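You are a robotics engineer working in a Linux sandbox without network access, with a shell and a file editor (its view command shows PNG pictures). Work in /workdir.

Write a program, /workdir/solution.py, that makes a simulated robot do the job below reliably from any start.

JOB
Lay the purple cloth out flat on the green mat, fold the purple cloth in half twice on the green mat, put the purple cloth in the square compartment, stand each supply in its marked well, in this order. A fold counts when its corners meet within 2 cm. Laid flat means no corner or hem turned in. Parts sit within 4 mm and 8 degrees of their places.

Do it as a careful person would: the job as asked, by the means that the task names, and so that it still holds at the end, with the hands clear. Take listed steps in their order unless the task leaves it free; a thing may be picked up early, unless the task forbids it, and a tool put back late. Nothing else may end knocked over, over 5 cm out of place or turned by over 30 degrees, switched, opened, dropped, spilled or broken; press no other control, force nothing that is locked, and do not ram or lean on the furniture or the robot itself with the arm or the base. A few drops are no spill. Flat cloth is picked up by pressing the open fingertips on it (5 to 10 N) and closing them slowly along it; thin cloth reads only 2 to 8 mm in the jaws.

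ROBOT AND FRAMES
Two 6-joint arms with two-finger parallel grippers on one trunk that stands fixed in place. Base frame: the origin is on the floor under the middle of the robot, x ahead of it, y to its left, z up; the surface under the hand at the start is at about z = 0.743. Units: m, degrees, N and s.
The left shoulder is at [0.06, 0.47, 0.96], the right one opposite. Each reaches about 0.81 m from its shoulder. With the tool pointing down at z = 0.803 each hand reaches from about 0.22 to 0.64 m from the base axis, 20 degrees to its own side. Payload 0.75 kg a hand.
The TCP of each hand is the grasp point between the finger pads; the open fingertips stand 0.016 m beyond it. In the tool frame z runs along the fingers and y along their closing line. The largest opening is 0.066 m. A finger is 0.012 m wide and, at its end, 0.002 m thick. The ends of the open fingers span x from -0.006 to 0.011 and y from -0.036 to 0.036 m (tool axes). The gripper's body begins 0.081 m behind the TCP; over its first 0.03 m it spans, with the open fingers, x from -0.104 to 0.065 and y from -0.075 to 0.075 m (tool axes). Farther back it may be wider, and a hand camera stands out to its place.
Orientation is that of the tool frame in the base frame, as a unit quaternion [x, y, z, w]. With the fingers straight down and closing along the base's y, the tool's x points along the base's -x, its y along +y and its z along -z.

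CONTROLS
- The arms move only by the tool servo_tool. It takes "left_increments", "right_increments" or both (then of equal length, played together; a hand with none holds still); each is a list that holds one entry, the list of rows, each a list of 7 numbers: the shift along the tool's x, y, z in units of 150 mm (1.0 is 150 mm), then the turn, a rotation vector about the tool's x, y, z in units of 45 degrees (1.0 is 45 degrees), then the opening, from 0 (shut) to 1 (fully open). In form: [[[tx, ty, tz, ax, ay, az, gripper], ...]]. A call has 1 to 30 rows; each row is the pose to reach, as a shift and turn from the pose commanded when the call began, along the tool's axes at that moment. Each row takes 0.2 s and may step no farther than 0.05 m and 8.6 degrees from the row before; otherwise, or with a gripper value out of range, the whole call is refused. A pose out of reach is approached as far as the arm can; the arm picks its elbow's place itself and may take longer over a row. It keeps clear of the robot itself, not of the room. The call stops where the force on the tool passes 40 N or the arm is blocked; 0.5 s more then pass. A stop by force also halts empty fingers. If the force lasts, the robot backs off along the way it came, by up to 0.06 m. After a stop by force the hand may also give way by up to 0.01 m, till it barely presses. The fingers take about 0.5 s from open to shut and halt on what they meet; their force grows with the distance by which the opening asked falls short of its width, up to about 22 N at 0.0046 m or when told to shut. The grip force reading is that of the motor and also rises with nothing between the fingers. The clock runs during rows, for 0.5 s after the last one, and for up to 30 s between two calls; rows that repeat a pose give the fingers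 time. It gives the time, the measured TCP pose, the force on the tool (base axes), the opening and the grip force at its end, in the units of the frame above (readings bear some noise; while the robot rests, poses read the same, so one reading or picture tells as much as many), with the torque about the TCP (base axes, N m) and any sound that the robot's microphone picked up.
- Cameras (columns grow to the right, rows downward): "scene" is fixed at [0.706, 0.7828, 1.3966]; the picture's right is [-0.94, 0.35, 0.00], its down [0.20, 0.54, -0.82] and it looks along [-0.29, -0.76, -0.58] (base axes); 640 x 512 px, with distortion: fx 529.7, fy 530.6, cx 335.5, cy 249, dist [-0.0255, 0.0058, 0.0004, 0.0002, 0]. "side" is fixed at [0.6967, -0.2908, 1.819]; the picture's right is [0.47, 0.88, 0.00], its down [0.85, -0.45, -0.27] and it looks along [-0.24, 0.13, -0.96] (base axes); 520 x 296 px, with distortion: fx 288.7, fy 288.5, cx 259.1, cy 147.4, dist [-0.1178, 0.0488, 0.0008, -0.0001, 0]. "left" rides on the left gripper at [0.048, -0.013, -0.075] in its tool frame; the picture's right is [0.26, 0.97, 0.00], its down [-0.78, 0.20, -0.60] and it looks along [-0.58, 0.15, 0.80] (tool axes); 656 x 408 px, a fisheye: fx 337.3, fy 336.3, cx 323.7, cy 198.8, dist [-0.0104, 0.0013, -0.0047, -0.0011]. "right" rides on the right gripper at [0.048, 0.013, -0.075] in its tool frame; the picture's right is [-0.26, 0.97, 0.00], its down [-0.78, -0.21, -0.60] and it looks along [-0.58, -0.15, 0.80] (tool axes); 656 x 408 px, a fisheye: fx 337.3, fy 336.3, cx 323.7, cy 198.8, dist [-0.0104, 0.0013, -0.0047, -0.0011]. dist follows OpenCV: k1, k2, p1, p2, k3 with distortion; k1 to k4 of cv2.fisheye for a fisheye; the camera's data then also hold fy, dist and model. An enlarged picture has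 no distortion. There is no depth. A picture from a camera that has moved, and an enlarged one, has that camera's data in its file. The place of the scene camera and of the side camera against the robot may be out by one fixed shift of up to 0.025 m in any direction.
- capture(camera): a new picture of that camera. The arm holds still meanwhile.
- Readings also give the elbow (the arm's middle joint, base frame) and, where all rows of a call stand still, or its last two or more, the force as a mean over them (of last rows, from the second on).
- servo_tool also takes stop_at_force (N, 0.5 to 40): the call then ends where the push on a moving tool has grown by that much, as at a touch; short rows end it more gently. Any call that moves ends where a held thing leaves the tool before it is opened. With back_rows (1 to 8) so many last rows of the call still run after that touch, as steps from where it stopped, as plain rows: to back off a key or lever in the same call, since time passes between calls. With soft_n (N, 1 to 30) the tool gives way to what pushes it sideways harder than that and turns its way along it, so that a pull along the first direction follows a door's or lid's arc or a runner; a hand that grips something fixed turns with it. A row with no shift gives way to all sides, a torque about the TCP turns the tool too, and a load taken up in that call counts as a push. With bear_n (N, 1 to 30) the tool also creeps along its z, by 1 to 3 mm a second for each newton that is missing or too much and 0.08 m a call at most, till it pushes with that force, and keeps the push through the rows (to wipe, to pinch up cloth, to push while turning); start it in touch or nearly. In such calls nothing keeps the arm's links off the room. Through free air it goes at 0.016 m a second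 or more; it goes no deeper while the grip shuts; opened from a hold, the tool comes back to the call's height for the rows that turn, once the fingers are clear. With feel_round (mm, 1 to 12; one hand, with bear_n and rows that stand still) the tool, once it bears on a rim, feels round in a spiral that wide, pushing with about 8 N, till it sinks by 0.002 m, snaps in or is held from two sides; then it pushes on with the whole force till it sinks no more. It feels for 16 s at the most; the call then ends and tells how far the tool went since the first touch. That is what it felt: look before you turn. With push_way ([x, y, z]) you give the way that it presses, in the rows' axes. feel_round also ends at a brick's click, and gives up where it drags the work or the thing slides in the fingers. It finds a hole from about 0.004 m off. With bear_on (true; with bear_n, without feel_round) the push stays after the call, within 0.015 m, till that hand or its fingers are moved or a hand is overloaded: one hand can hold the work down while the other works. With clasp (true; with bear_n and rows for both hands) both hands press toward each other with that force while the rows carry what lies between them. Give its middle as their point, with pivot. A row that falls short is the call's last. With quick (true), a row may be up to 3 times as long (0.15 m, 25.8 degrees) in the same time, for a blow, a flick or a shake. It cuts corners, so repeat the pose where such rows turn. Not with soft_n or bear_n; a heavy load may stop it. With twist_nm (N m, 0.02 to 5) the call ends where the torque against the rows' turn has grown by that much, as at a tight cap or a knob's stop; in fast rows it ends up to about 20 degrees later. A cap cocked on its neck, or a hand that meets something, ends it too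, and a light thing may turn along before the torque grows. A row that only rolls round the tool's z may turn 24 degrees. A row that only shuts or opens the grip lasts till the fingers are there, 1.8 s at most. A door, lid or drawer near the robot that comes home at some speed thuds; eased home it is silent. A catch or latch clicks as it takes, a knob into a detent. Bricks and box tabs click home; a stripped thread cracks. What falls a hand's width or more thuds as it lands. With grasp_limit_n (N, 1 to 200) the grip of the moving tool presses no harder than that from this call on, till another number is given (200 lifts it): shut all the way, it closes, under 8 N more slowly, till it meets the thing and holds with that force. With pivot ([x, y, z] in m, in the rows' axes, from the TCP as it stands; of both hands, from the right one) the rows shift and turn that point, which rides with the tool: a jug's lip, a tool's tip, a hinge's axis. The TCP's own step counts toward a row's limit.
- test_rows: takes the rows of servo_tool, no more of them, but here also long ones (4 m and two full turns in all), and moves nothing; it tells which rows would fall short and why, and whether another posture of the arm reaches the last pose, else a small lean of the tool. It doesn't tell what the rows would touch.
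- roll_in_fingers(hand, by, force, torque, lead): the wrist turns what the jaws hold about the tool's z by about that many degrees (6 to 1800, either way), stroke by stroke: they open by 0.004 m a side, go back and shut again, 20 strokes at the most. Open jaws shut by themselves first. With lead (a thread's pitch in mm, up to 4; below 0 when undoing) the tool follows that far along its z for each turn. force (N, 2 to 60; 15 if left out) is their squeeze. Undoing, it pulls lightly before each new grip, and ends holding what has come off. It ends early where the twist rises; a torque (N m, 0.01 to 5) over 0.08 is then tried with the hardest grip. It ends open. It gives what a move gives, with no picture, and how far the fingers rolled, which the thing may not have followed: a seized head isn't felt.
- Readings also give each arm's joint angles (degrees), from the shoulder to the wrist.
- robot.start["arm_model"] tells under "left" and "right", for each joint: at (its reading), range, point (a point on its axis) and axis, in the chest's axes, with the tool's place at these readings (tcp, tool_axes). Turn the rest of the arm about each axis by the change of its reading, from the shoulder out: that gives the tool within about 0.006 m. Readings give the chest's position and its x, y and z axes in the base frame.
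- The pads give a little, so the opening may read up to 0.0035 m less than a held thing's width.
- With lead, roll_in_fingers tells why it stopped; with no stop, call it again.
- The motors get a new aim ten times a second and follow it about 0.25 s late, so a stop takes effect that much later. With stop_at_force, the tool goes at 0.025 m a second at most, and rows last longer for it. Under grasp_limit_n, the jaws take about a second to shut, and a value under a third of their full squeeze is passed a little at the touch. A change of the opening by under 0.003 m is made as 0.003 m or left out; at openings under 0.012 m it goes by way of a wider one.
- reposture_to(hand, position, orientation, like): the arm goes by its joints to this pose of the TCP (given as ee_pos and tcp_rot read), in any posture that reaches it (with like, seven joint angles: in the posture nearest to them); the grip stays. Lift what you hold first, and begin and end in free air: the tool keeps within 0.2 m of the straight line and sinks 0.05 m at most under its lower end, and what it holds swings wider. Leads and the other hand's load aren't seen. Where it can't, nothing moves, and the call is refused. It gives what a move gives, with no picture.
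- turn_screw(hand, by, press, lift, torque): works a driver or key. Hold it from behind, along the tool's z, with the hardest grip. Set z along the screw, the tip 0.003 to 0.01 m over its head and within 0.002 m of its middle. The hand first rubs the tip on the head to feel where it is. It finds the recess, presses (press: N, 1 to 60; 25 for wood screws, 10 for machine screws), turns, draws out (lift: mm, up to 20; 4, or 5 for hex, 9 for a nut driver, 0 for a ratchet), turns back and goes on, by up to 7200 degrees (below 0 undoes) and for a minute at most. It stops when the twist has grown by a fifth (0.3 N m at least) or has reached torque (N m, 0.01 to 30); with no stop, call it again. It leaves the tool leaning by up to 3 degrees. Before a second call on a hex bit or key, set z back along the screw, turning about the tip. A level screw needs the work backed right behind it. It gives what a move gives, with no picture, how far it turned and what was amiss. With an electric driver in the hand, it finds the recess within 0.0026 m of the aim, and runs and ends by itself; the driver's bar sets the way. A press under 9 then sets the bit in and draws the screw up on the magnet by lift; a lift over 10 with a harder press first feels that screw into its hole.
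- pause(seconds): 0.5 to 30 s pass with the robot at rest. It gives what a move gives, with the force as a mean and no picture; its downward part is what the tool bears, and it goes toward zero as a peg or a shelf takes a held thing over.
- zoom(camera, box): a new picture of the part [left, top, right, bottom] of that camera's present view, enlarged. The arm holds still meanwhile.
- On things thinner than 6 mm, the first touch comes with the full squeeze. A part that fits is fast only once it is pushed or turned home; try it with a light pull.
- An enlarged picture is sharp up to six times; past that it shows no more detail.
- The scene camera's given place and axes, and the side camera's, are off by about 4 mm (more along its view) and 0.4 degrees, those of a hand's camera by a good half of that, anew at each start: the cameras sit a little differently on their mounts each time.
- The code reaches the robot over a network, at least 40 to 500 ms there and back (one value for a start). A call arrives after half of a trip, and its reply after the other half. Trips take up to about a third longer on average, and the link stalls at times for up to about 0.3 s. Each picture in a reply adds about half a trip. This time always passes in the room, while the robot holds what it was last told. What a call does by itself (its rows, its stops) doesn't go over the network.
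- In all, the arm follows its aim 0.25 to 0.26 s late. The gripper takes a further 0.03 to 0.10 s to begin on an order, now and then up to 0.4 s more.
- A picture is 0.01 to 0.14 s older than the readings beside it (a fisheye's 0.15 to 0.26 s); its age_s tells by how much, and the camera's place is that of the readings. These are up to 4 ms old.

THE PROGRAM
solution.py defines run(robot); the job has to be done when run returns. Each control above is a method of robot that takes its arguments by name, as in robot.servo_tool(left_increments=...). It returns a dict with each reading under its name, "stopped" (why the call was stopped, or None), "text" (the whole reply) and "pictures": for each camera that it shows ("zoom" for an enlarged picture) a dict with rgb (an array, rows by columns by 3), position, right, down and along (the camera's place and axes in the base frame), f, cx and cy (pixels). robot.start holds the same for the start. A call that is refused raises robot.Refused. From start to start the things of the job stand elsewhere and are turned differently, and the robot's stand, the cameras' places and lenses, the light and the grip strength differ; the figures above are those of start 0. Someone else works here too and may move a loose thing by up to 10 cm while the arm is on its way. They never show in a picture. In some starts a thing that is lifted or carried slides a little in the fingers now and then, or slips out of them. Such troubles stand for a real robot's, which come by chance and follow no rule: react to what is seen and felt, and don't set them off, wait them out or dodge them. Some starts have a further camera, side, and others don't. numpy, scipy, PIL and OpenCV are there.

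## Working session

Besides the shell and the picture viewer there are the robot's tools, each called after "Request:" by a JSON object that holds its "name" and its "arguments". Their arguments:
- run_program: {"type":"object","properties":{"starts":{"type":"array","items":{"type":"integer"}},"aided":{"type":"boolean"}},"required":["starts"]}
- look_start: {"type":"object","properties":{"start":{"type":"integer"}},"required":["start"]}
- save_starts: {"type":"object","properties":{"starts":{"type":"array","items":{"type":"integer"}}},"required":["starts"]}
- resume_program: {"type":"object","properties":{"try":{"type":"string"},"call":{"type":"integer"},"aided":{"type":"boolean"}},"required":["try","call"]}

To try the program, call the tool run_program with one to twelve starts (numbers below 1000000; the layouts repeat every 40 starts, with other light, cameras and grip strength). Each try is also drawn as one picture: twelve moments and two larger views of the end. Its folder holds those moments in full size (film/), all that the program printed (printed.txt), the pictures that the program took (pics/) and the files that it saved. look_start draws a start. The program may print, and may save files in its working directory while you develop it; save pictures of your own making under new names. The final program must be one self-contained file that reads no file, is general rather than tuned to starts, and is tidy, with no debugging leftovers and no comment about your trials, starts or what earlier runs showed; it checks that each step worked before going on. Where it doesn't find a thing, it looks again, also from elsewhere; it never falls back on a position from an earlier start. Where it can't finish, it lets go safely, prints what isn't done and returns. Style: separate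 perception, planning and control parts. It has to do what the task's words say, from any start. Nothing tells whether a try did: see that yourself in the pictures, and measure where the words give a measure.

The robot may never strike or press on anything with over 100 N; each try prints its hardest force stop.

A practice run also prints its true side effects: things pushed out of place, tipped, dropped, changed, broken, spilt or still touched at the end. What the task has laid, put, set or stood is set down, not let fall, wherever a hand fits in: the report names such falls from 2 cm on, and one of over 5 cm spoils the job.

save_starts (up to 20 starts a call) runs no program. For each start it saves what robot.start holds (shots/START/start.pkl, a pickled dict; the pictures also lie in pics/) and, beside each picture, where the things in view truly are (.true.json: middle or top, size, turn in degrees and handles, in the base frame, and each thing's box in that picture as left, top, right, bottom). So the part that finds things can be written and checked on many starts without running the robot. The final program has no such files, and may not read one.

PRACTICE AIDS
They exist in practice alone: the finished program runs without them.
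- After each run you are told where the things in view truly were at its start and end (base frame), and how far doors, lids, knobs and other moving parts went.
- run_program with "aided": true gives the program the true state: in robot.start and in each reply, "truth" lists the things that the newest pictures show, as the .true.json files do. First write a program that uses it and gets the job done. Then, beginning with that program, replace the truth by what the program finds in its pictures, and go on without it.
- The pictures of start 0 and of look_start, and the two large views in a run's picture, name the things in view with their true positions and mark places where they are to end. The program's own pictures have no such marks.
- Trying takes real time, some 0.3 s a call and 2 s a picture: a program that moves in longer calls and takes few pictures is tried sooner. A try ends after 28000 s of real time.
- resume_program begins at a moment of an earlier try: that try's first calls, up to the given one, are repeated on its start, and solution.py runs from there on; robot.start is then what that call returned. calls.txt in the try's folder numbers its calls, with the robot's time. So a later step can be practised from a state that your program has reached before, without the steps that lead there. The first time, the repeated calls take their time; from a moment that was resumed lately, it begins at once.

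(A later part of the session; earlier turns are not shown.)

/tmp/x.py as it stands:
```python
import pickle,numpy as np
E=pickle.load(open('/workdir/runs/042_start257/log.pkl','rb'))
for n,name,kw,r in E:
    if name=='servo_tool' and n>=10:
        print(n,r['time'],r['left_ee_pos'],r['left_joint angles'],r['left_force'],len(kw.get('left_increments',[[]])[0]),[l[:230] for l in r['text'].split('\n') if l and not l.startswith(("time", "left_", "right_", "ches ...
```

```bash
cd /workdir/dev; cat src/75_cloth_moves*
```

```text
# ======================================================================================
# Control: handling the cloth
# ======================================================================================

PRESS_FORCE = 10.0
GATHERED_GAP = {1: 0.008, 4: 0.016}
CLOSING_SHIFT = {1: 0.003, 4: -0.004}
TAUT_FORCE = 3.5
LEVEL_TOLERANCE = 0.00025
PINCH_OPENING = 0.046
PINCH_FORCE = {1: 8.0, 2: 15.0}
PINCHED_GAPS = {1: (EMPTY_GAP, EMPTY_GAP), 2: (0.003, EMPTY_GAP)}


def survey(rig, centre, half=MAT_HALF + 0.04, hands=HANDS, z=MAT_Z + 0.002):
    """The cloth's silhouette round a place; without the overhead camera the hands' cameras help out."""
    views = [rig.look_at(camera, at_height(box_corners(centre, half), MAT_Z)) for camera in rig.fixed]
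    if "side" not in rig.fixed:
        aside = 0.16 + 0.10 * (len(hands) - 1)
        rig.go({h: [rig.arms[h].reaching(centre + [-0.03, aside * SIDE[h], 0.36], -90 * SIDE[h])] for h in hands},
               opening=FULL_OPENING, rest=True)
        views += [rig.look(h) for h in hands]
    shape = Silhouette(views, centre, np.maximum(half, 0.32), z)
    if not shape.found:
        raise Setback("the purple cloth was not found")
    return shape


def travel(rig, holds, **options):
    """Pass through a list of holds in free air."""
    holds = [reachable(rig.arms, hold) for hold in holds]
    rig.go({h: [hold[h] for hold in holds] for h in holds[0]}, **options)


def touch(rig, hold, force):
    """Come to rest just above the poses, then press both fingertips of each hand on the table."""
    rig.settle(reachable(rig.arms, moved(hold, UP * 0.012)), 0.002, 2)
    rig.follow({h: [shifted(t, UP * 0.004), nudge(rig.give(h, 0.7 * force), t[:3, 3]) @ t] for h, t in hold.items()})
    for _ in range(6):
        say("  step", [(round(float(rig.force(h)[2]), 1), round(float(rig.tips(h)[2, 1] - t[2, 1]) * 57.3, 1)) for h, t in hold.items()])  #D
        twists = {}
        for h, tips in hold.items():
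            lack, slope = force - rig.force(h)[2], tips[2, 1] - rig.tips(h)[2, 1]
            twist = rig.give(h, 0.0 if -7 < lack < 1.5 else np.clip(0.8 * lack, -5, 7))
            if twist.any() or abs(slope) * rig.opening[h] > LEVEL_TOLERANCE:
                twists[h] = [twist + np.append(np.zeros(3), np.cross(tips[:3, 1], UP) * slope)]
        if not twists:
            break
        rig.work(twists)
    say("  force", err(rig, hold), [rig.force(h).round(1) for h in hold], "level", [round(float(rig.tips(h)[2, 1]) * 57.3, 1) for h in hold])  #D


def stroke(rig, courses, widths):
    """Move the jaws through the widths while the pressing hands go through the matching poses."""
    rig.work({h: [twist_between(poses[0], t) for t in poses[1:]] for h, poses in courses.items()}, widths[1:])


def nip_edge(rig, nips, shape):
    """Check the cloth's edge from close by and nip it; gives the hold, or None if the cloth is no longer there."""
    bite, layers = max((nip.bite, nip.layers) for nip in nips.values())
    widths = np.linspace(bite + 0.008, GATHERED_GAP[layers], 7)
    hover = {h: astride(nip, widths[0], nip.step) for h, nip in nips.items()}
    travel(rig, [moved(hover, UP * 0.09), moved(hover, UP * 0.035)], opening=widths[0], rest=True)
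    aimed = {}
    for h, nip in nips.items():
        view = rig.look(h)
        if not shape.agrees_with(view, nip.tips[:3, 3]):
            say("RES DISAGREE", h)  #D
            return None
        offset = edge_offset(view, nip.tips[:3, 3] + UP * 0.002 * nip.layers, nip.way)
        say("  edge", h, offset and mm(offset))  #D
        aimed[h] = nip._replace(tips=shifted(nip.tips, nip.way * np.clip(offset or 0.0, -0.015, 0.015 / nip.layers ** 3)))
    courses = {h: [astride(nip, w, nip.step) for w in widths] for h, nip in aimed.items()}
    touch(rig, {h: poses[0] for h, poses in courses.items()}, PRESS_FORCE)
    stroke(rig, courses, widths)
    rig.work({h: [np.pad(nip.way * CLOSING_SHIFT[layers], (0, 3)) - rig.give(h, PRESS_FORCE * ease) for ease in (0.3, 0.5, 0.7, 1.0)]
              for h, nip in nips.items()}, [widths[-1], 0.0])
    return closed(aimed)


def release(rig, hold, outward, room=0.034):
    """Open the jaws with the inner fingers nearly still, then rise outward, which tips the flaps over."""
    rig.grip(hold, 0.009)
    course = ((0.15, 0.0), (0.3, 0.0), (0.44, 0.001), (0.62, 0.005), (0.82, 0.014), (1.0, 0.045))
    holds = [reachable(rig.arms, {h: shifted(t, outward[h] * room * out - t[:3, 2] * up) for h, t in hold.items()})
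             for out, up in course]
    rig.follow({h: [step[h] for step in holds] for h in hold}, np.linspace(0.009, room, 4)[1:])


def let_go(rig, hold, outward, opening=0.026):
    """Open the jaws while moving on just above the table, so that the flaps in them are laid outward."""
    holds = [reachable(rig.arms, moved(hold, outward * d)) for d in (0.004, 0.008, 0.013, 0.022, 0.036)]
    rig.follow({h: [step[h] for step in holds] for h in hold}, np.array([0.3, 0.6, 1.0]) * opening)


def put_back(rig, hold, nips):
    """Give up a hold where it was taken."""
    back = {h: shifted(t, UP * 0.007 - nips[h].way * 0.004) for h, t in hold.items()}
    travel(rig, [back], pace=0.02)
    release(rig, back, {h: -nips[h].way for h in hold})


def pick_up(rig, nips, shape, least_gap=EMPTY_GAP):
    """A hold with cloth in every hand, which is lifted a little; or else None, with the hands parked."""
    hold = nips and nip_edge(rig, nips, shape)
    if not hold:
        park(rig)
        return None
    travel(rig, [moved(hold, UP * 0.04)], opening=0.0, pace=0.014)
    nipped(rig, nips)  #D
    if all(rig.gap(h) > least_gap for h in hold):
        return hold
    put_back(rig, hold, nips)
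    park(rig)
    return None


def sweep(rig, spots, beyond=0.012):
    """Pin the cloth inside each spot with one fingertip and stroke it flat with the other."""
    for nips in sweep_turns(rig.arms, spots):
        widths = np.linspace(0.003, min(max(nip.bite for nip in nips.values()) + beyond, 0.064), 8)
        rises = np.minimum(widths / 20, 0.001)
        courses = {h: [shifted(astride(nip, w, -rise), UP * rise / 2) for w, rise in zip(widths, rises)]
                   for h, nip in nips.items()}
        first, last = ({h: poses[k] for h, poses in courses.items()} for k in (0, -1))
        travel(rig, [moved(first, UP * 0.08), moved(first, UP * 0.012)], opening=widths[0], rest=True)
        touch(rig, first, 7.0)
        stroke(rig, courses, widths)
        park(rig, list(nips))


def tension(rig):
    line = unit(rig.place("left") - rig.place("right"))
    return line @ (rig.force("right") - rig.force("left")) / 2


def stretch(rig, hold, widest=0.36):
    """Draw the hands apart until the cloth between them is just taut; gives the width gained."""
    extra = 0.0
    while tension(rig) < TAUT_FORCE and length(line_of(hold)) + extra < widest and holding(rig, hold):
        extra += 0.016
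        travel(rig, [widened(hold, extra)])
    say("RES  taut", round(length(line_of(hold)) + extra, 3), round(tension(rig), 1), [rig.gap(h) for h in hold])  #D
    return min(extra - np.clip(0.002 * (tension(rig) - 1.5), 0.0, 0.02), widest - length(line_of(hold)))


def trail(rig, hand, mat):
    """Let the cloth hang from one hand, then draw it along the mat so that its lowest corner trails."""
    arm, side = rig.arms[hand], SIDE[hand]
    near, far = max(mat[0] - 0.17, 0.27), min(mat[0] + 0.19, 0.63)
    places = [at_height(rig.place(hand), max(rig.place(hand)[2] - MAT_Z, 0.10)), at_height(mat, 0.46),
              [near, mat[1] - 0.02 - 0.17 * side, 0.48], [near + 0.05, mat[1] + 0.02 * side, 0.32],
              [far - 0.02, mat[1] + 0.17 * side, 0.035], [far, mat[1] + 0.18 * side, 0.008]]
    poses = [arm.reaching(np.add(place, UP * MAT_Z), -50 * side) for place in places]
    rig.go({hand: poses})
    let_go(rig, {hand: poses[-1]}, heading(35 * side))
    park(rig)


def spread(rig, hold, yaws, mat, aside, outward):
    """Let the cloth hang taut between the hands and draw it down on the mat, toward the robot or outward."""
    drop, way = CLOTH_SIDE - FLAP, heading(0.0 if outward else 180.0)
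    last = work_centre(mat) + way * (CLOTH_SIDE / 2 - FLAP) + [0.0, aside, 0.006]
    places = way_over_edge(last, drop, mat) if outward else way_down(last, way, drop, min(drop + 0.11, FARTHEST_HANG - last[0]))
    start, first = middle_of(hold) + UP * 0.08, places[0] + UP * 0.015
    extra = max(0.23 - length(line_of(hold)), 0.0)
    rise = [widened(squared_up(rig.arms, hold, yaws, start + share * (first - start) + UP * lift, share), share * extra)
            for share, lift in ((0.5, 0.12), (1.0, 0.0))]
    travel(rig, [moved(hold, UP * 0.08)] + rise)
    taut = widened(rise[-1], stretch(rig, rise[-1]))
    travel(rig, [moved(taut, place - first) for place in places])
    let_go(rig, moved(taut, last - first), way)
    park(rig)


def iron(rig, shape, centre):
    """Press on two corners with shut fingers and drag the open cloth to a place, which also smooths it."""
    corners, inset = shape.quadrangle(), 0.02
    away = -1.0 if shape.centre[0] > centre[0] - 0.002 else 1.0
    starts = {}
    for h, (own, opposite, other) in zip(HANDS, ((0, 3, 1), (1, 2, 0)) if away < 0 else ((3, 0, 2), (2, 1, 3))):
        inward = unit(corners[opposite] - corners[own])
        edge = shape.entry(corners[own] + inset * unit(corners[other] - corners[own]), inward)
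        starts[h] = at_height(edge + 0.012 * inward, MAT_Z)
    x = np.mean([start[0] for start in starts.values()])
    x += away * max(away * (centre[0] - x) + CLOTH_SIDE / 2 - 0.01, 0.018)
    width = max(length(starts["left"] - starts["right"]) + 0.002, CLOTH_SIDE - 2 * inset + 0.008)
    shifts = {h: np.array([x, centre[1] + SIDE[h] * width / 2, MAT_Z]) - starts[h] for h in HANDS}
    hold = {}
    for h, arm in rig.arms.items():
        for back in np.arange(0.0, 0.2, 0.005):
            place = starts[h] + shifts[h] + [-away * back, 0.0, 0.0]
            tips = arm.reaching(place, None if away > 0 else -10 * SIDE[h])
            hold[h] = shifted(tips, -shifts[h])
            if length(tips[:3, 3] - place) < 0.001:
                break
    hold = reachable(rig.arms, hold)
    travel(rig, [moved(hold, UP * 0.08), moved(hold, UP * 0.012)], opening=0.0, rest=True)
    touch(rig, hold, 5.0)
    rig.push({h: np.outer(np.linspace(0, 1, 7)[1:], shifts[h]) for h in HANDS})
    park(rig)


def square_up(rig, shape):
    """Press on the ends of the open cloth's shorter diagonal with shut fingers, and draw it out to its true length."""
    short, long = sorted(shape.quadrangle()[[[0, 2], [3, 1]]], key=lambda ends: length(ends[0] - ends[1]))
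    line, gain = at_height(unit(short[0] - short[1]), 0.0), (length(long[0] - long[1]) - length(short[0] - short[1])) / 2
    hold = reachable(rig.arms, {h: rig.arms[h].reaching(at_height(end, MAT_Z) - SIDE[h] * line * 0.035)
                                for h, end in zip(HANDS, short)})
    travel(rig, [moved(hold, UP * 0.08), moved(hold, UP * 0.012)], opening=0.0, rest=True)
    touch(rig, hold, 5.0)
    wanted = (rig.place("left") - rig.place("right")) @ line + gain + 0.001
    for _ in range(3):
        missing = wanted - (rig.place("left") - rig.place("right")) @ line
        if missing < 0.001:
            break
        rig.push({h: np.outer([0.5, 1.0], SIDE[h] * line * (missing / 2 + 0.001)) for h in HANDS})
    say("RES squared", mm(gain), mm(wanted - (rig.place("left") - rig.place("right")) @ line))  #D
    park(rig)


def slide(rig, shape, goal, swing):
    """Press on the cloth's middle with the right hand's open fingers and slide it to a place, turning it."""
    course = sliding_course(rig.arms["right"], at_height(shape.centre, MAT_Z + 0.002), at_height(goal, MAT_Z + 0.002), swing)
    hold = {"right": course[0]}
    travel(rig, [moved(hold, UP * 0.08), moved(hold, UP * 0.04)], opening=0.06, rest=True)
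    if shape.agrees_with(rig.look("right"), course[0][:3, 3], 0.12):
        touch(rig, hold, PRESS_FORCE)
        sink = rig.give("right", PRESS_FORCE) + np.pad(UP * (rig.place("right")[2] - course[0][2, 3]), (0, 3))
        rig.follow({"right": [nudge(sink, tips[:3, 3]) @ tips for tips in course[1:]]})
        say("RES slid", round(swing), rig.force("right").round(), mm(rig.place("right") - at_height(goal, MAT_Z)), round(float(rig.tips("right")[2, 1]) * 57.3, 1))  #D
    park(rig, ["right"])


def pinch(rig, hold, force):
    """Press the open fingertips on the cloth and close them along it, which raises a ridge between the jaws."""
    touch(rig, hold, force)
    rig.grip(hold, np.linspace(PINCH_OPENING - 0.004, 0.010, 10))
    rig.work({h: [-rig.give(h, force * ease) for ease in (0.3, 0.6, 1.0)] for h in hold}, 0.0)


def unpinch(rig, hold, force):
    """Smooth the ridge out again by opening the fingers on the cloth."""
    rig.work({h: [rig.give(h, force)] * 14 for h in hold}, np.linspace(0.0, 0.064, 14).clip(0.008))
    park(rig)


def hang_and_lay(rig, hold, crease, mat):
    """Lift the cloth by the ends of its new crease until the halves hang together, and draw it onto the mat."""
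    way, drop, swing = heading(0.0), CLOTH_SIDE / 2 - 0.01, wrap(90 - bearing(line_of(hold)))
    travel(rig, [rolled(rig.arms, moved(hold, UP * height), 0.0) for height in (0.015, 0.03, 0.05, 0.18)], pace=0.03)
    hanging(rig, hold)  #D
    if not holding(rig, hold):
        raise Setback("the cloth slipped from the fingers")
    turning = [rolled(rig.arms, placed(hold, middle_of(hold) + UP * 0.18, part), 0.0)
               for part in np.linspace(0, swing, 2 + int(abs(swing) / 20))[1:]]
    course = [rolled(rig.arms, placed(hold, place, swing), -18.0) for place in way_over_edge(crease, drop, mat)]
    travel(rig, turning + course[:2], pace=0.03)
    travel(rig, course[2:], pace=0.02, rest=True)
    leaving = ((0.012, 0.002, 0.0), (0.02, 0.006, 0.002), (0.028, 0.012, 0.008), (0.034, 0.02, 0.02), (0.034, 0.03, 0.05))
    holds = [reachable(rig.arms, {h: shifted(t, UP * (up + width / 2 * abs(t[2, 1])) + way * out) for h, t in course[-1].items()})
             for width, out, up in leaving]
    rig.follow({h: [step[h] for step in holds] for h in hold}, [width for width, _, _ in leaving])
    park(rig)


def drag_into(rig, hold, compartment, flap):
    """Draw the folded cloth by its crease over the compartment's wall and lay it on the floor."""
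    tips, way = hold["right"], -compartment[:3, 1]
    wall, end = (compartment[:3, 3] + way * reach for reach in (-COMPARTMENT_HALF, COMPARTMENT_HALF - flap - 0.016))
    places = [at_height(wall - way * 0.03, RIM_Z + 0.016), at_height(wall + way * 0.03, RIM_Z + 0.016),
              end - way * 0.06 + UP * 0.016, end + UP * 0.01]
    holds = [{"right": pose(place, tips[:3, :3])} for place in places]
    travel(rig, holds, pace=0.02, rest=True)
    stacked(rig, "dragged", way)  #D
    release(rig, holds[-1], {"right": way}, 0.02)
    closeup(rig, compartment[:3, 3], "rel", 0.08)  #D
    sweep(rig, [(end + way * flap + UP * 0.003, -way, flap + 0.03)], beyond=-0.008)
```

```bash
cd /workdir/dev; cat src/77_cloth_steps* harness.py common.py r1.py x.py
```

```text
# ======================================================================================
# Control: the cloth's steps of the job
# ======================================================================================


def lift_heap(rig, shape, bite):
    """Nip the heap beside the mat at a far-reaching tip with the left hand; gives the hold or None."""
    shape = survey(rig, at_height(shape.centre, MAT_Z), 0.22, ["left"], MAT_Z)
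    angles = shape.angles(0.02)
    tips = sorted(shape.tips(), key=lambda k: angles[k] / 2000 + 0.3 * shape.outline[k, 1] - length(shape.outline[k] - shape.centre))
    nips = next(filter(None, (single_nip(rig.arms, shape, k, bite, ["left"], TABLE_Z) for k in tips)), None)
    draw(shape, closed(nips or {}), "heap")  #D
    return pick_up(rig, nips, shape)


def lift_anywhere(rig, shape, bench):
    """Pinch the cloth up inside its outline; gives the hold or None."""
    hold = hauling_hold(rig.arms, shape, bench)
    draw(shape, hold, "haul")  #D
    travel(rig, [moved(hold, UP * 0.11), moved(hold, UP * 0.04)], opening=PINCH_OPENING, rest=True)
    pinch(rig, hold, PRESS_FORCE)
    travel(rig, [moved(hold, UP * 0.06)], pace=0.02)
    say("RES hauled", [rig.gap(h) for h in hold])  #D
    if holding(rig, hold):
        return hold
    park(rig)
    return None


def bring_to_mat(rig, bench):
    """Find the cloth and, unless it lies on the mat, fetch it there."""
    for count in range(9):
        shape = survey(rig, bench.mat + [0.05, 0.0, 0.0], np.array([0.30, 0.56]))
        if is_on_mat(shape.centre, bench.mat, -0.03):
            return
        if shape.centre[1] > bench.mat[1] + MAT_HALF[1] and count % 4 < 3:
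            hold = lift_heap(rig, shape, NIP_BITE + 0.008 * (count % 4))
        else:
            hold = lift_anywhere(rig, shape, bench)
        for hand in hold or ():
            rig.go({hand: [rig.arms[hand].reaching(at_height(shape.centre + [0.02, -0.05 * SIDE[hand]], MAT_Z + 0.44))]})
            trail(rig, hand, bench.mat)
    raise Setback("the cloth could not be brought onto the mat")


def smooth_out(rig, shape, mat, slack, held_corners):
    """Sweep and drag the open cloth in turn while that promises to get it flat; gives its last silhouette."""
    for count in range(4):
        draw(shape, {}, "smooth%d" % count, [s[0] for s in rough_spots(shape, () if count else held_corners)])  #D
        if count % 2 or (count and is_flat(shape, slack + 0.001)):
            iron(rig, shape, work_centre(mat))
        else:
            sweep(rig, rough_spots(shape, () if count else held_corners))
        shape = survey(rig, mat)
        say("RES   smoothed", count, mm(shape.faults()), mm(shape.sides()), "open", SPY.truth["purple cloth"]["lies_open"], mm(SPY.truth["purple cloth"]["top_z"] - MAT_Z), mm(ordered()[:, 2] - MAT_Z), "shear", mm(shear_of(shape.quadrangle())), mm(shear_of(ordered()[:, :2])))  #D
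        tucked = shape.faults()[0].max() > (0.0135 if count else 0.018) + slack or (count and shape.sides().min() < 0.305)
        if (is_flat(shape, slack + 0.001 * bool(count)) and is_on_mat(shape.quadrangle(), mat)) or tucked:
            break
    for _ in range(2):
        if is_flat(shape, slack + 0.001) and abs(shear_of(shape.quadrangle())) > 0.005:
            square_up(rig, shape)
            shape = survey(rig, mat)
            say("RES   shear", mm(shear_of(shape.quadrangle())), mm(shear_of(ordered()[:, :2])), mm(shape.faults()), mm(shape.sides()))  #D
    return shape


def unfold(rig, shape, bench, last, misses):
    """Pick the cloth up and lay it out anew, in another way after each two misses; gives the move made, or None."""
    plans = (plan for plan in unfolding_plans(rig.arms, shape, last, NIP_BITE + 0.008 * (misses % 2))
             if all(is_on_mat(nip.tips[:3, 3], bench.mat) for nip in plan[1].values()))
    kind, nips, yaws, aside = next(itertools.islice(plans, misses // 2, None), ("trail", None, None, 0.0))
    draw(shape, closed(nips or {}), kind)  #D
    if nips:
        hold = pick_up(rig, {h: clear_of_border(nip, bench.mat) for h, nip in nips.items()}, shape)
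    else:
        hold = lift_anywhere(rig, shape, bench)
    if not hold:
        return None
    move = Move(kind, shape.area, kind == "hem" and shape.area > 0.8 * CLOTH_SIDE ** 2)
    if yaws:
        spread(rig, hold, yaws, bench.mat, aside, move.outward)
    else:
        trail(rig, *hold, bench.mat)
    return move


def lay_flat(rig, bench):
    """Unfold and smooth the cloth on the mat until it is seen to lie flat; gives its silhouette."""
    last, misses, mat = Move("trail", 0.0, False), 0, bench.mat
    bring_to_mat(rig, bench)
    for count in range(24):
        shape, slack = survey(rig, mat), 0.0005 * max(count - 8, 0)
        report("RES %d after %s%s: area %.2f" % (count, last.kind, "+" * int(last.outward), shape.area / CLOTH_SIDE ** 2))  #D
        try:
            if is_open(shape) and not misses:
                shape = smooth_out(rig, shape, mat, slack, (2, 3) if last.outward else (0, 1))
                if is_flat(shape, slack + 0.001) and is_on_mat(shape.quadrangle(), mat, 0.006):
                    draw(shape, {}, "flat"); note_flat(); checkpoint(rig, "flat")  #D
                    return shape
            move = unfold(rig, shape, bench, last, misses)
            last, misses = (move, 0) if move else (last, misses + 1)
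        except Setback as why:
            recover(rig, mat, why)
            misses += 2
    raise Setback("the cloth could not be laid flat")


def fold_in_half(rig, shape, mat, centre, layers):
    """Fold the open cloth across, or the folded one along the table's x, and lay it round `centre`; gives its silhouette."""
    for attempt in range(4):
        hold = crease_ends(rig.arms, np.roll(shape.quadrangle(), 1 - layers, 0), PINCH_INSETS[layers])
        if hold is None:
            break
        say("RES tilts", [round(tilt_of(t[:3, 2])) for t in hold.values()], mm(middle_of(hold)))  #D
        travel(rig, [moved(hold, UP * 0.09), moved(hold, UP * 0.03)], opening=PINCH_OPENING, rest=True)
        if all(shape.agrees_with(rig.look(h), tips[:3, 3]) for h, tips in hold.items()):
            force = PINCH_FORCE[layers] + 2 * attempt
            pinch(rig, hold, force)
            gathered(rig, hold, force, layers)  #D
            if all(least < rig.gap(h) for h, least in zip(HANDS, PINCHED_GAPS[layers])):
                hang_and_lay(rig, widened(hold, 0.003), centre + [CLOTH_SIDE / 4 - FLAP, 0.0, 0.004 + 0.003 * layers], mat)
                return survey(rig, mat)
            unpinch(rig, hold, force)
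            stacked(rig, "unpinched", heading(0.0))  #D
        else:
            park(rig)
        shape = survey(rig, mat)
    raise Setback("the cloth could not be pinched up for folding")


def fold_twice(rig, shape, mat, slack):
    """Fold the flat cloth to a quarter with its last crease facing away from the robot; gives its silhouette."""
    for layers, centre in ((1, strip_centre(rig.arms, mat)), (2, np.array([max(0.35, mat[0] - 0.10), mat[1] - 0.09, MAT_Z]))):
        shape = fold_in_half(rig, shape, mat, centre, layers)
        draw(shape, {}, "F%d" % layers); checkpoint(rig, "F%d" % layers); say("RES fold%d" % layers, mm(shape.sides()), mm(shape.faults())); stacked(rig, "released", heading(0.0)); closeup(rig, at_height(shape.centre, MAT_Z), "Fs", 0.16 / layers)  #D
        if not is_folded(shape, 2 * layers, slack):
            raise Setback("the corners of a fold do not meet")
    return shape


def line_up(rig, shape, folded, mat, compartment):
    """Slide the folded cloth in front of the compartment, with its last crease facing it; gives its silhouette."""
    goal = np.clip(carry(compartment, [0.0, 0.255, 0.0])[:2], mat[:2] - MAT_HALF + 0.1, mat[:2] + MAT_HALF - 0.1)
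    facing = bearing(-compartment[:3, 1])
    for _ in range(6):
        swing = wrap(facing - skew_of(folded.quadrangle()) - shape.turn_since(folded))
        swing += wrap(facing - skew_of(shape.quadrangle()) - swing, 90.0)
        say("RES left over", round(swing), mm(shape.centre - goal[:2]), mm(shape.sides())); draw(shape, {}, "slid")  #D
        if abs(swing) < 4 and (np.abs(shape.centre - goal) < [0.01, 0.025]).all():
            return shape
        slide(rig, shape, goal, np.clip(swing, -110.0, 110.0))
        shape = survey(rig, mat)
    raise Setback("the folded cloth could not be turned to the compartment")


def stow_cloth(rig, folded, bench, slack):
    """Draw the folded cloth into the compartment by its last crease, and see that it lies there folded."""
    shape = folded
    for _ in range(5):
        bench.case = survey_case(rig, bench.mat)
        compartment = bench.case @ pose(COMPARTMENT)
        shape = line_up(rig, shape, folded, bench.mat, compartment)
        stacked(rig, "slid", heading(-90.0))  #D
        near, far = at_height(shape.quadrangle()[1:3], MAT_Z)
        options = nip_options(rig.arms["right"], (near + far) / 2, np.cross(UP, unit(far - near)), CREASE_BITE, layers=4)
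        hold = pick_up(rig, options and {"right": options[0][1]}, shape, 0.0025)
        if hold:
            drag_into(rig, hold, compartment, 0.023)
            shape = survey(rig, compartment[:3, 3], 0.16, ["right"], compartment[2, 3] + 0.004)
            overhang = np.abs(carry(np.linalg.inv(compartment), at_height(shape.outline, MAT_Z))[:, :2]).max() - COMPARTMENT_HALF
            draw(shape, {}, "box"); stacked(rig, "boxed", heading(-90.0)); checkpoint(rig, "box"); closeup(rig, compartment[:3, 3], "boxs", 0.08); say("RES box", mm(overhang), mm(shape.sides()), mm(shape.faults()))  #D
            if overhang > 0.003 or not is_folded(shape, 4, slack + 0.004):
                raise Setback("the cloth does not lie folded in the compartment")
            return
        sweep(rig, [((near + far) / 2 + UP * 0.003, np.cross(UP, unit(far - near)), CREASE_BITE + 0.02)], beyond=-0.008)
        shape = survey(rig, bench.mat)
    raise Setback("the folded cloth could not be picked up")


def put_cloth_away(rig, bench):
    """Lay the cloth flat, fold it and stow it; whatever goes wrong is mended by starting over."""
    for attempt in range(8):
        slack = 0.002 * max(attempt - 2, 0)
        try:
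            folded = fold_twice(rig, lay_flat(rig, bench), bench.mat, slack)
            return stow_cloth(rig, folded, bench, slack)
        except Setback as why:
            recover(rig, bench.mat, why)
    raise Setback("the cloth is not folded and in its compartment")


# ---------------- development harness (not part of the final program)
import os, pickle, time, traceback
np.set_printoptions(suppress=True, precision=4, linewidth=200)
_T0 = time.time()
def say(*a):
    with open("log.txt", "a") as f: print("[#%d %.0fs r%.0f]" % (SPY.n, SPY.time, time.time() - _T0), *a, file=f)
class Spy:
    def __init__(self, robot):
        self.robot = robot; self.start = dict(robot.start); self.Refused = robot.Refused; self.n = 0; self.time = 0; self.truth = {}; self.entries = []; self.mat = None
        self.note("start", {}, robot.start)
    def note(self, name, kw, r):
        for t in r.get("truth", []): self.truth[t["name"]] = t
        self.time = r.get("time", self.time)
        self.entries.append((self.n, name, kw, {k: v for k, v in r.items() if k != "pictures"}))
    def __getattr__(self, name):
        def call(**kw):
            if time.time() - _T0 > globals().get("DEADLINE", 2400): raise TimeoutError("practice time limit")
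            r = getattr(self.robot, name)(**kw); self.n += 1; self.note(name, kw, r)
            extra = [l for l in r["text"].split("\n") if l and not l.startswith(("time", "left_", "right_", "chest", "stops so", "taken")) and "joints allow" not in l and " times;" not in l]
            if extra: say("REPLY", name, extra)
            return r
        return call
_develop = Rig.develop
def _keep(self, camera, picture):
    view = _develop(self, camera, picture)
    if not any(picture is p for p in self.robot.start["pictures"].values()):
        os.makedirs("v", exist_ok=True); view.tag = "%03d_%s" % (SPY.n, camera)
        pickle.dump(dict(picture=picture, pose=view.pose, gain=self.gain[camera], truth=dict(SPY.truth), frame=self.frame, mat=getattr(SPY, "mat", None), tips={h: self.tips(h) for h in HANDS}, gap={h: self.gap(h) for h in HANDS}), open("v/%s.pkl" % view.tag, "wb"))
    return view
Rig.develop = _keep
def start_number():
    import re; return int(re.findall(r"start(\d+)", os.getcwd())[-1])
def checkpoint(rig, name, **extra):
    d = {k: v for k, v in rig.__dict__.items() if k not in ("robot", "arms", "state")}
    pickle.dump(dict(rig=d, arms={h: a.__dict__ for h, a in rig.arms.items()}, state={k: v for k, v in rig.state.items() if k != "pictures"}, start=SPY.start, n=SPY.n, mat=SPY.mat, truth=SPY.truth, extra=extra), open("ck_%s.pkl" % name, "wb"))
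    say("CHECKPOINT", name)
def restore(path):
    c = pickle.load(open(path, "rb")); SPY.start = c["start"]; SPY.n = c["n"]; SPY.mat = c["mat"]; SPY.truth = {**c["truth"], **SPY.truth}
    rig = Rig(SPY); rig.__dict__.update(c["rig"]); rig.state = c["state"]
    for h in HANDS: rig.arms[h].__dict__.update(c["arms"][h])
    return rig, c["mat"], c["extra"]
def true(points):
    return np.array(points) - np.array(SPY.truth["green mat"]["top"]) + SPY.mat
def true_corners():
    return true(SPY.truth["purple cloth"]["own_corners"])
def report(tag):
    if "purple cloth" in SPY.truth: say(tag, "open", SPY.truth["purple cloth"]["lies_open"], "corners(mm, mat)", ((true_corners() - SPY.mat) * 1000).round().astype(int).tolist())
_main = globals().get("run")
def run(robot):
    global SPY
    SPY = Spy(robot)
    try: (globals().get("experiment") or _main)(SPY)
    except Exception: say(traceback.format_exc()); print(traceback.format_exc().strip().split("\n")[-1][:200])
    finally: say("END"); pickle.dump(SPY.entries, open("log.pkl", "wb"))
def err(rig, goals):
    return {h[0]: ((rig.place(h) - t[:3, 3]) * 1000).round(1).tolist() for h, t in goals.items()}
_sil = Silhouette.__init__
def _sil_keep(self, views, *a, **k):
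    _sil(self, views, *a, **k); self.views = views
Silhouette.__init__ = _sil_keep
def draw(shape, hold, name, marks=()):
    g = Grid(shape.grid.xy.mean((0, 1)), min(0.25, shape.grid.xy.shape[0] * shape.grid.step / 2), 0.001); v = max(shape.views, key=lambda v: -v.pose[2, 2])
    im = np.ascontiguousarray(np.clip(v.from_above(v.rgb, at_height(g.xy, MAT_Z + 0.002)) * 1.2, 0, 255).astype(np.uint8)[..., ::-1])
    P = lambda p: tuple(int(round(x)) for x in g.cell(p))
    if shape.found:
        for p in shape.outline[::2]: cv2.circle(im, P(p), 0, (255, 255, 255))
    for h, t in hold.items(): cv2.line(im, P(t[:3, 3] - t[:3, 1] * 0.016), P(t[:3, 3] + t[:3, 1] * 0.016), (0, 255, 255) if h == "left" else (255, 255, 0), 3)
    for p in marks: cv2.drawMarker(im, P(p), (0, 255, 0), 0, 8)
    if "purple cloth" in SPY.truth:
        for k, c in enumerate(true_corners()): cv2.circle(im, P(c), 4, (0, 0, 255) if k % 2 else (0, 160, 255), 2)
    cv2.imwrite("d_%03d_%s.png" % (SPY.n, name), im)
def snapshot(rig, mat, name):
    report(name)
    v = rig.look_at("scene", np.vstack([at_height(box_corners(mat, 0.2), MAT_Z), [rig.place(h) for h in HANDS]]))
    cv2.imwrite("d_%03d_%s.png" % (SPY.n, name), np.clip(v.rgb[..., ::-1] * 1.2, 0, 255).astype(np.uint8))
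def resume():
    import glob
    for f in sorted(glob.glob("/workdir/runs/*/log.pkl"), reverse=True):
        cks = glob.glob(f[:-7] + "ck_*.pkl")
        if not cks or "start%d/" % start_number() not in f and "start%d_" % start_number() not in f: continue
        for n, _, _, r in pickle.load(open(f, "rb")):
            if "left_ee_pos" in r and abs(r["time"] - SPY.start["time"]) < 2.0 and length(np.array(r["left_ee_pos"]) - SPY.start["left_ee_pos"]) < 0.002:
                say("RESUME", f); now = SPY.start; rig, mat, _ = restore(cks[0]); rig.state = now; SPY.n = 0
                for h in HANDS: rig.opening[h] = float(np.clip(now[h + "_opening"], 0, 0.066)); rig.reposture(h, parking_pose(rig, h))
                checkpoint(rig, "resumed"); return rig, mat
    raise Exception("no checkpoint for %s in %s" % (SPY.start["time"], os.getcwd()))
def keep(view, name):
    cv2.imwrite("d_%03d_%s.png" % (SPY.n, name), np.clip(view.rgb[..., ::-1] * 1.3, 0, 255).astype(np.uint8))
def closeup(rig, p, name, half=0.05, camera="scene"):
    keep(rig.look_at(camera, np.asarray(p) + np.array(list(itertools.product((-half, half), repeat=3)))), name)
def mm(v): return (np.asarray(v) * 1000).round().astype(int).tolist()
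TN = dict(zip(SUPPLIES, ("small glue pot", "blue pin tube", "red ribbon roll", "gold thread bobbin", "small foam ball")))
VARIANT = {}
def true_centre(s): return true(SPY.truth[TN[s]]["centre"]) if TN[s] in SPY.truth else np.zeros(3)
def true_tilt(s): return SPY.truth.get(TN[s], {}).get("tilt")
def true_case():
    t = SPY.truth.get("square compartment", dict(top=[0, 0, 0], yaw=0)); yaw = t["yaw"]; yaw = wrap(yaw, 90.0)
    return pose(at_height(true(t["top"]), RIM_Z), turn(UP * math.radians(yaw))) @ pose([-0.153, 0, 0])
def case_error(case): return mm((case - true_case())[:2, 3]) + [round(bearing(case[:3, 0]) - bearing(true_case()[:3, 0]), 1)]
def seat_error(s): return mm(true_centre(s) - well_of(true_case(), s) - UP * (s.height / 2 - WELL_DEPTH))
def spread_of(cs): return mm(length(cs[:, None] - cs).max())
def nipped(rig, nips): say("RES nipped", [(h[0], round(rig.gap(h) * 1000, 1), mm(n.bite), round(tilt_of(n.tips[:3, 2]))) for h, n in nips.items()])
def setback(why): say("RES SETBACK", why, [l.split(" in ")[-1] for l in traceback.format_exc().split("\n") if l.startswith("  File")][1:])
def hanging(rig, hold):
    closeup(rig, middle_of({h: rig.tips(h) for h in hold}) - UP * 0.07, "hang", 0.13)
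    line = unit(line_of({h: rig.tips(h) for h in hold})); A = np.array([np.cross(line, UP), line, UP]).T
    say("RES hanging", [round(rig.gap(h) * 1000, 1) for h in hold], mm((true_corners()[VARIANT["order"]] - np.mean([rig.place(h) for h in hold], 0)) @ A))
def stacked(rig, tag, way, held=False):
    rig.robot.capture(camera=rig.fixed[-1]); cs = true_corners(); A = np.array([way, np.cross(UP, way), UP]).T
    if spread_of(cs) > 200:
        o = VARIANT["order"]
        say("RES", tag[:8], [mm(np.append(((cs[a] - cs[b]) @ A)[:2], (cs[[a, b], 2] - MAT_Z))) for a, b in ((o[0], o[1]), (o[3], o[2]))])
    else: say("RES", tag[:8], spread_of(cs), mm((cs[VARIANT["order"]] - at_height(cs.mean(0), MAT_Z)) @ A))
    return spread_of(cs)
def ordered():
    cs = true_corners(); d = cs - cs.mean(0)
    return cs[[int((d[:, 0] * sx + d[:, 1] * sy).argmax()) for sx, sy in ((-1, 1), (-1, -1), (1, -1), (1, 1))]]
def note_flat():
    "order: top to bottom of the final stack"
    cs = true_corners(); d = cs - cs.mean(0); k = lambda sx, sy: int((d[:, 0] * sx + d[:, 1] * sy).argmax())
    VARIANT["order"] = [k(-1, -1), k(1, -1), k(1, 1), k(-1, 1)]
DEADLINE = 900
def state(rig, hold, tag, pic=False):
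    if pic: closeup(rig, middle_of({h: rig.tips(h) for h in hold}) - UP * 0.05, tag, 0.11)
    else: rig.robot.capture(camera=rig.fixed[-1])
    line = unit(rig.place("left") - rig.place("right")); side = unit(np.cross(line, UP)); A = np.array([side, line, np.cross(side, line)]).T
    say("RES", tag, [round(rig.gap(h) * 1000, 1) for h in hold], "d", mm(length(rig.place("left") - rig.place("right"))), "z", mm([rig.place(h)[2] - MAT_Z for h in hold]), "T", round(tension(rig)),
        mm((true_corners()[VARIANT["order"]] - np.mean([rig.place(h) for h in hold], 0)) @ A))
def strip_order():
    cs = true_corners(); right = np.argsort(cs[:, 1])[:2]; left = np.argsort(cs[:, 1])[2:]
    a = right[cs[right, 2].argmax()]; b = right[right != a][0]
    d = [k for k in left if (k - a) % 2][0]; c = left[left != d][0]
    VARIANT["order"] = [a, b, c, d]
def finish_lay(rig, course, hold):
    way = heading(0.0)
    leaving = ((0.012, 0.002, 0.0), (0.02, 0.006, 0.002), (0.028, 0.012, 0.008), (0.034, 0.02, 0.02), (0.034, 0.03, 0.05))
    holds = [reachable(rig.arms, {h: shifted(t, UP * (up + width / 2 * abs(t[2, 1])) + way * out) for h, t in course[-1].items()})
             for width, out, up in leaving]
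    rig.follow({h: [step[h] for step in holds] for h in hold}, [width for width, _, _ in leaving])
    park(rig)
def experiment(robot):
    rig, mat = resume(); shape = survey(rig, mat); strip_order(); o = VARIANT["order"]
    q = at_height(shape.quadrangle(), MAT_Z); M, C = (q[0] + q[1]) / 2, (q[2] + q[3]) / 2; inward = unit(C - M); side = np.cross(UP, inward)
    A = np.array([inward, side, UP]).T
    hold = {"left": pose(M + inward * 0.016, tool_axes(bearing(inward), 41.0)), "right": pose(C - inward * 0.015, tool_axes(bearing(inward), 4.0))}
    def tell(tag):
        keep(rig.look("left"), tag + "L"); closeup(rig, M + inward * 0.03 + UP * 0.015, tag, 0.04)
        say("RES", tag, [round(rig.gap(h) * 1000, 1) for h in hold], round(rig.force("left")[2]), mm((rig.place("left") - M) @ A), mm((true_corners()[o] - M) @ A))
    L = lambda x, y, z: pose(M + A @ [x, y, z], hold["left"][:3, :3])
    travel(rig, [moved(hold, UP * 0.09), moved(hold, UP * 0.03)], opening=PINCH_OPENING, rest=True)
    pinch(rig, hold, 15.0); tell("pinched")
    travel(rig, [moved(hold, UP * 0.022)], pace=0.01); tell("raised")
    rig.follow({"left": [L(0.016, 0, 0.022), L(0.012, 0, 0.022), L(0.0, 0, 0.022), L(-0.016, 0, 0.02), L(-0.018, 0.012, 0.015), L(-0.018, 0.022, 0.009)]}, [0.02, 0.044], rest=True); tell("out")
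    rig.follow({"left": [L(x, 0.022, 0.009) for x in np.linspace(-0.012, 0.014, 5)]}, rest=True); tell("in")
    widths = np.linspace(0.044, 0.0, 8)[1:]
    rig.follow({"left": [L(0.014, w / 2, 0.009) for w in widths]}, widths, rest=True); tell("shut")
    up = {"left": L(0.014, 0.0, 0.06), "right": shifted(hold["right"], UP * 0.07)}
    travel(rig, [up], pace=0.02); tell("up")
```

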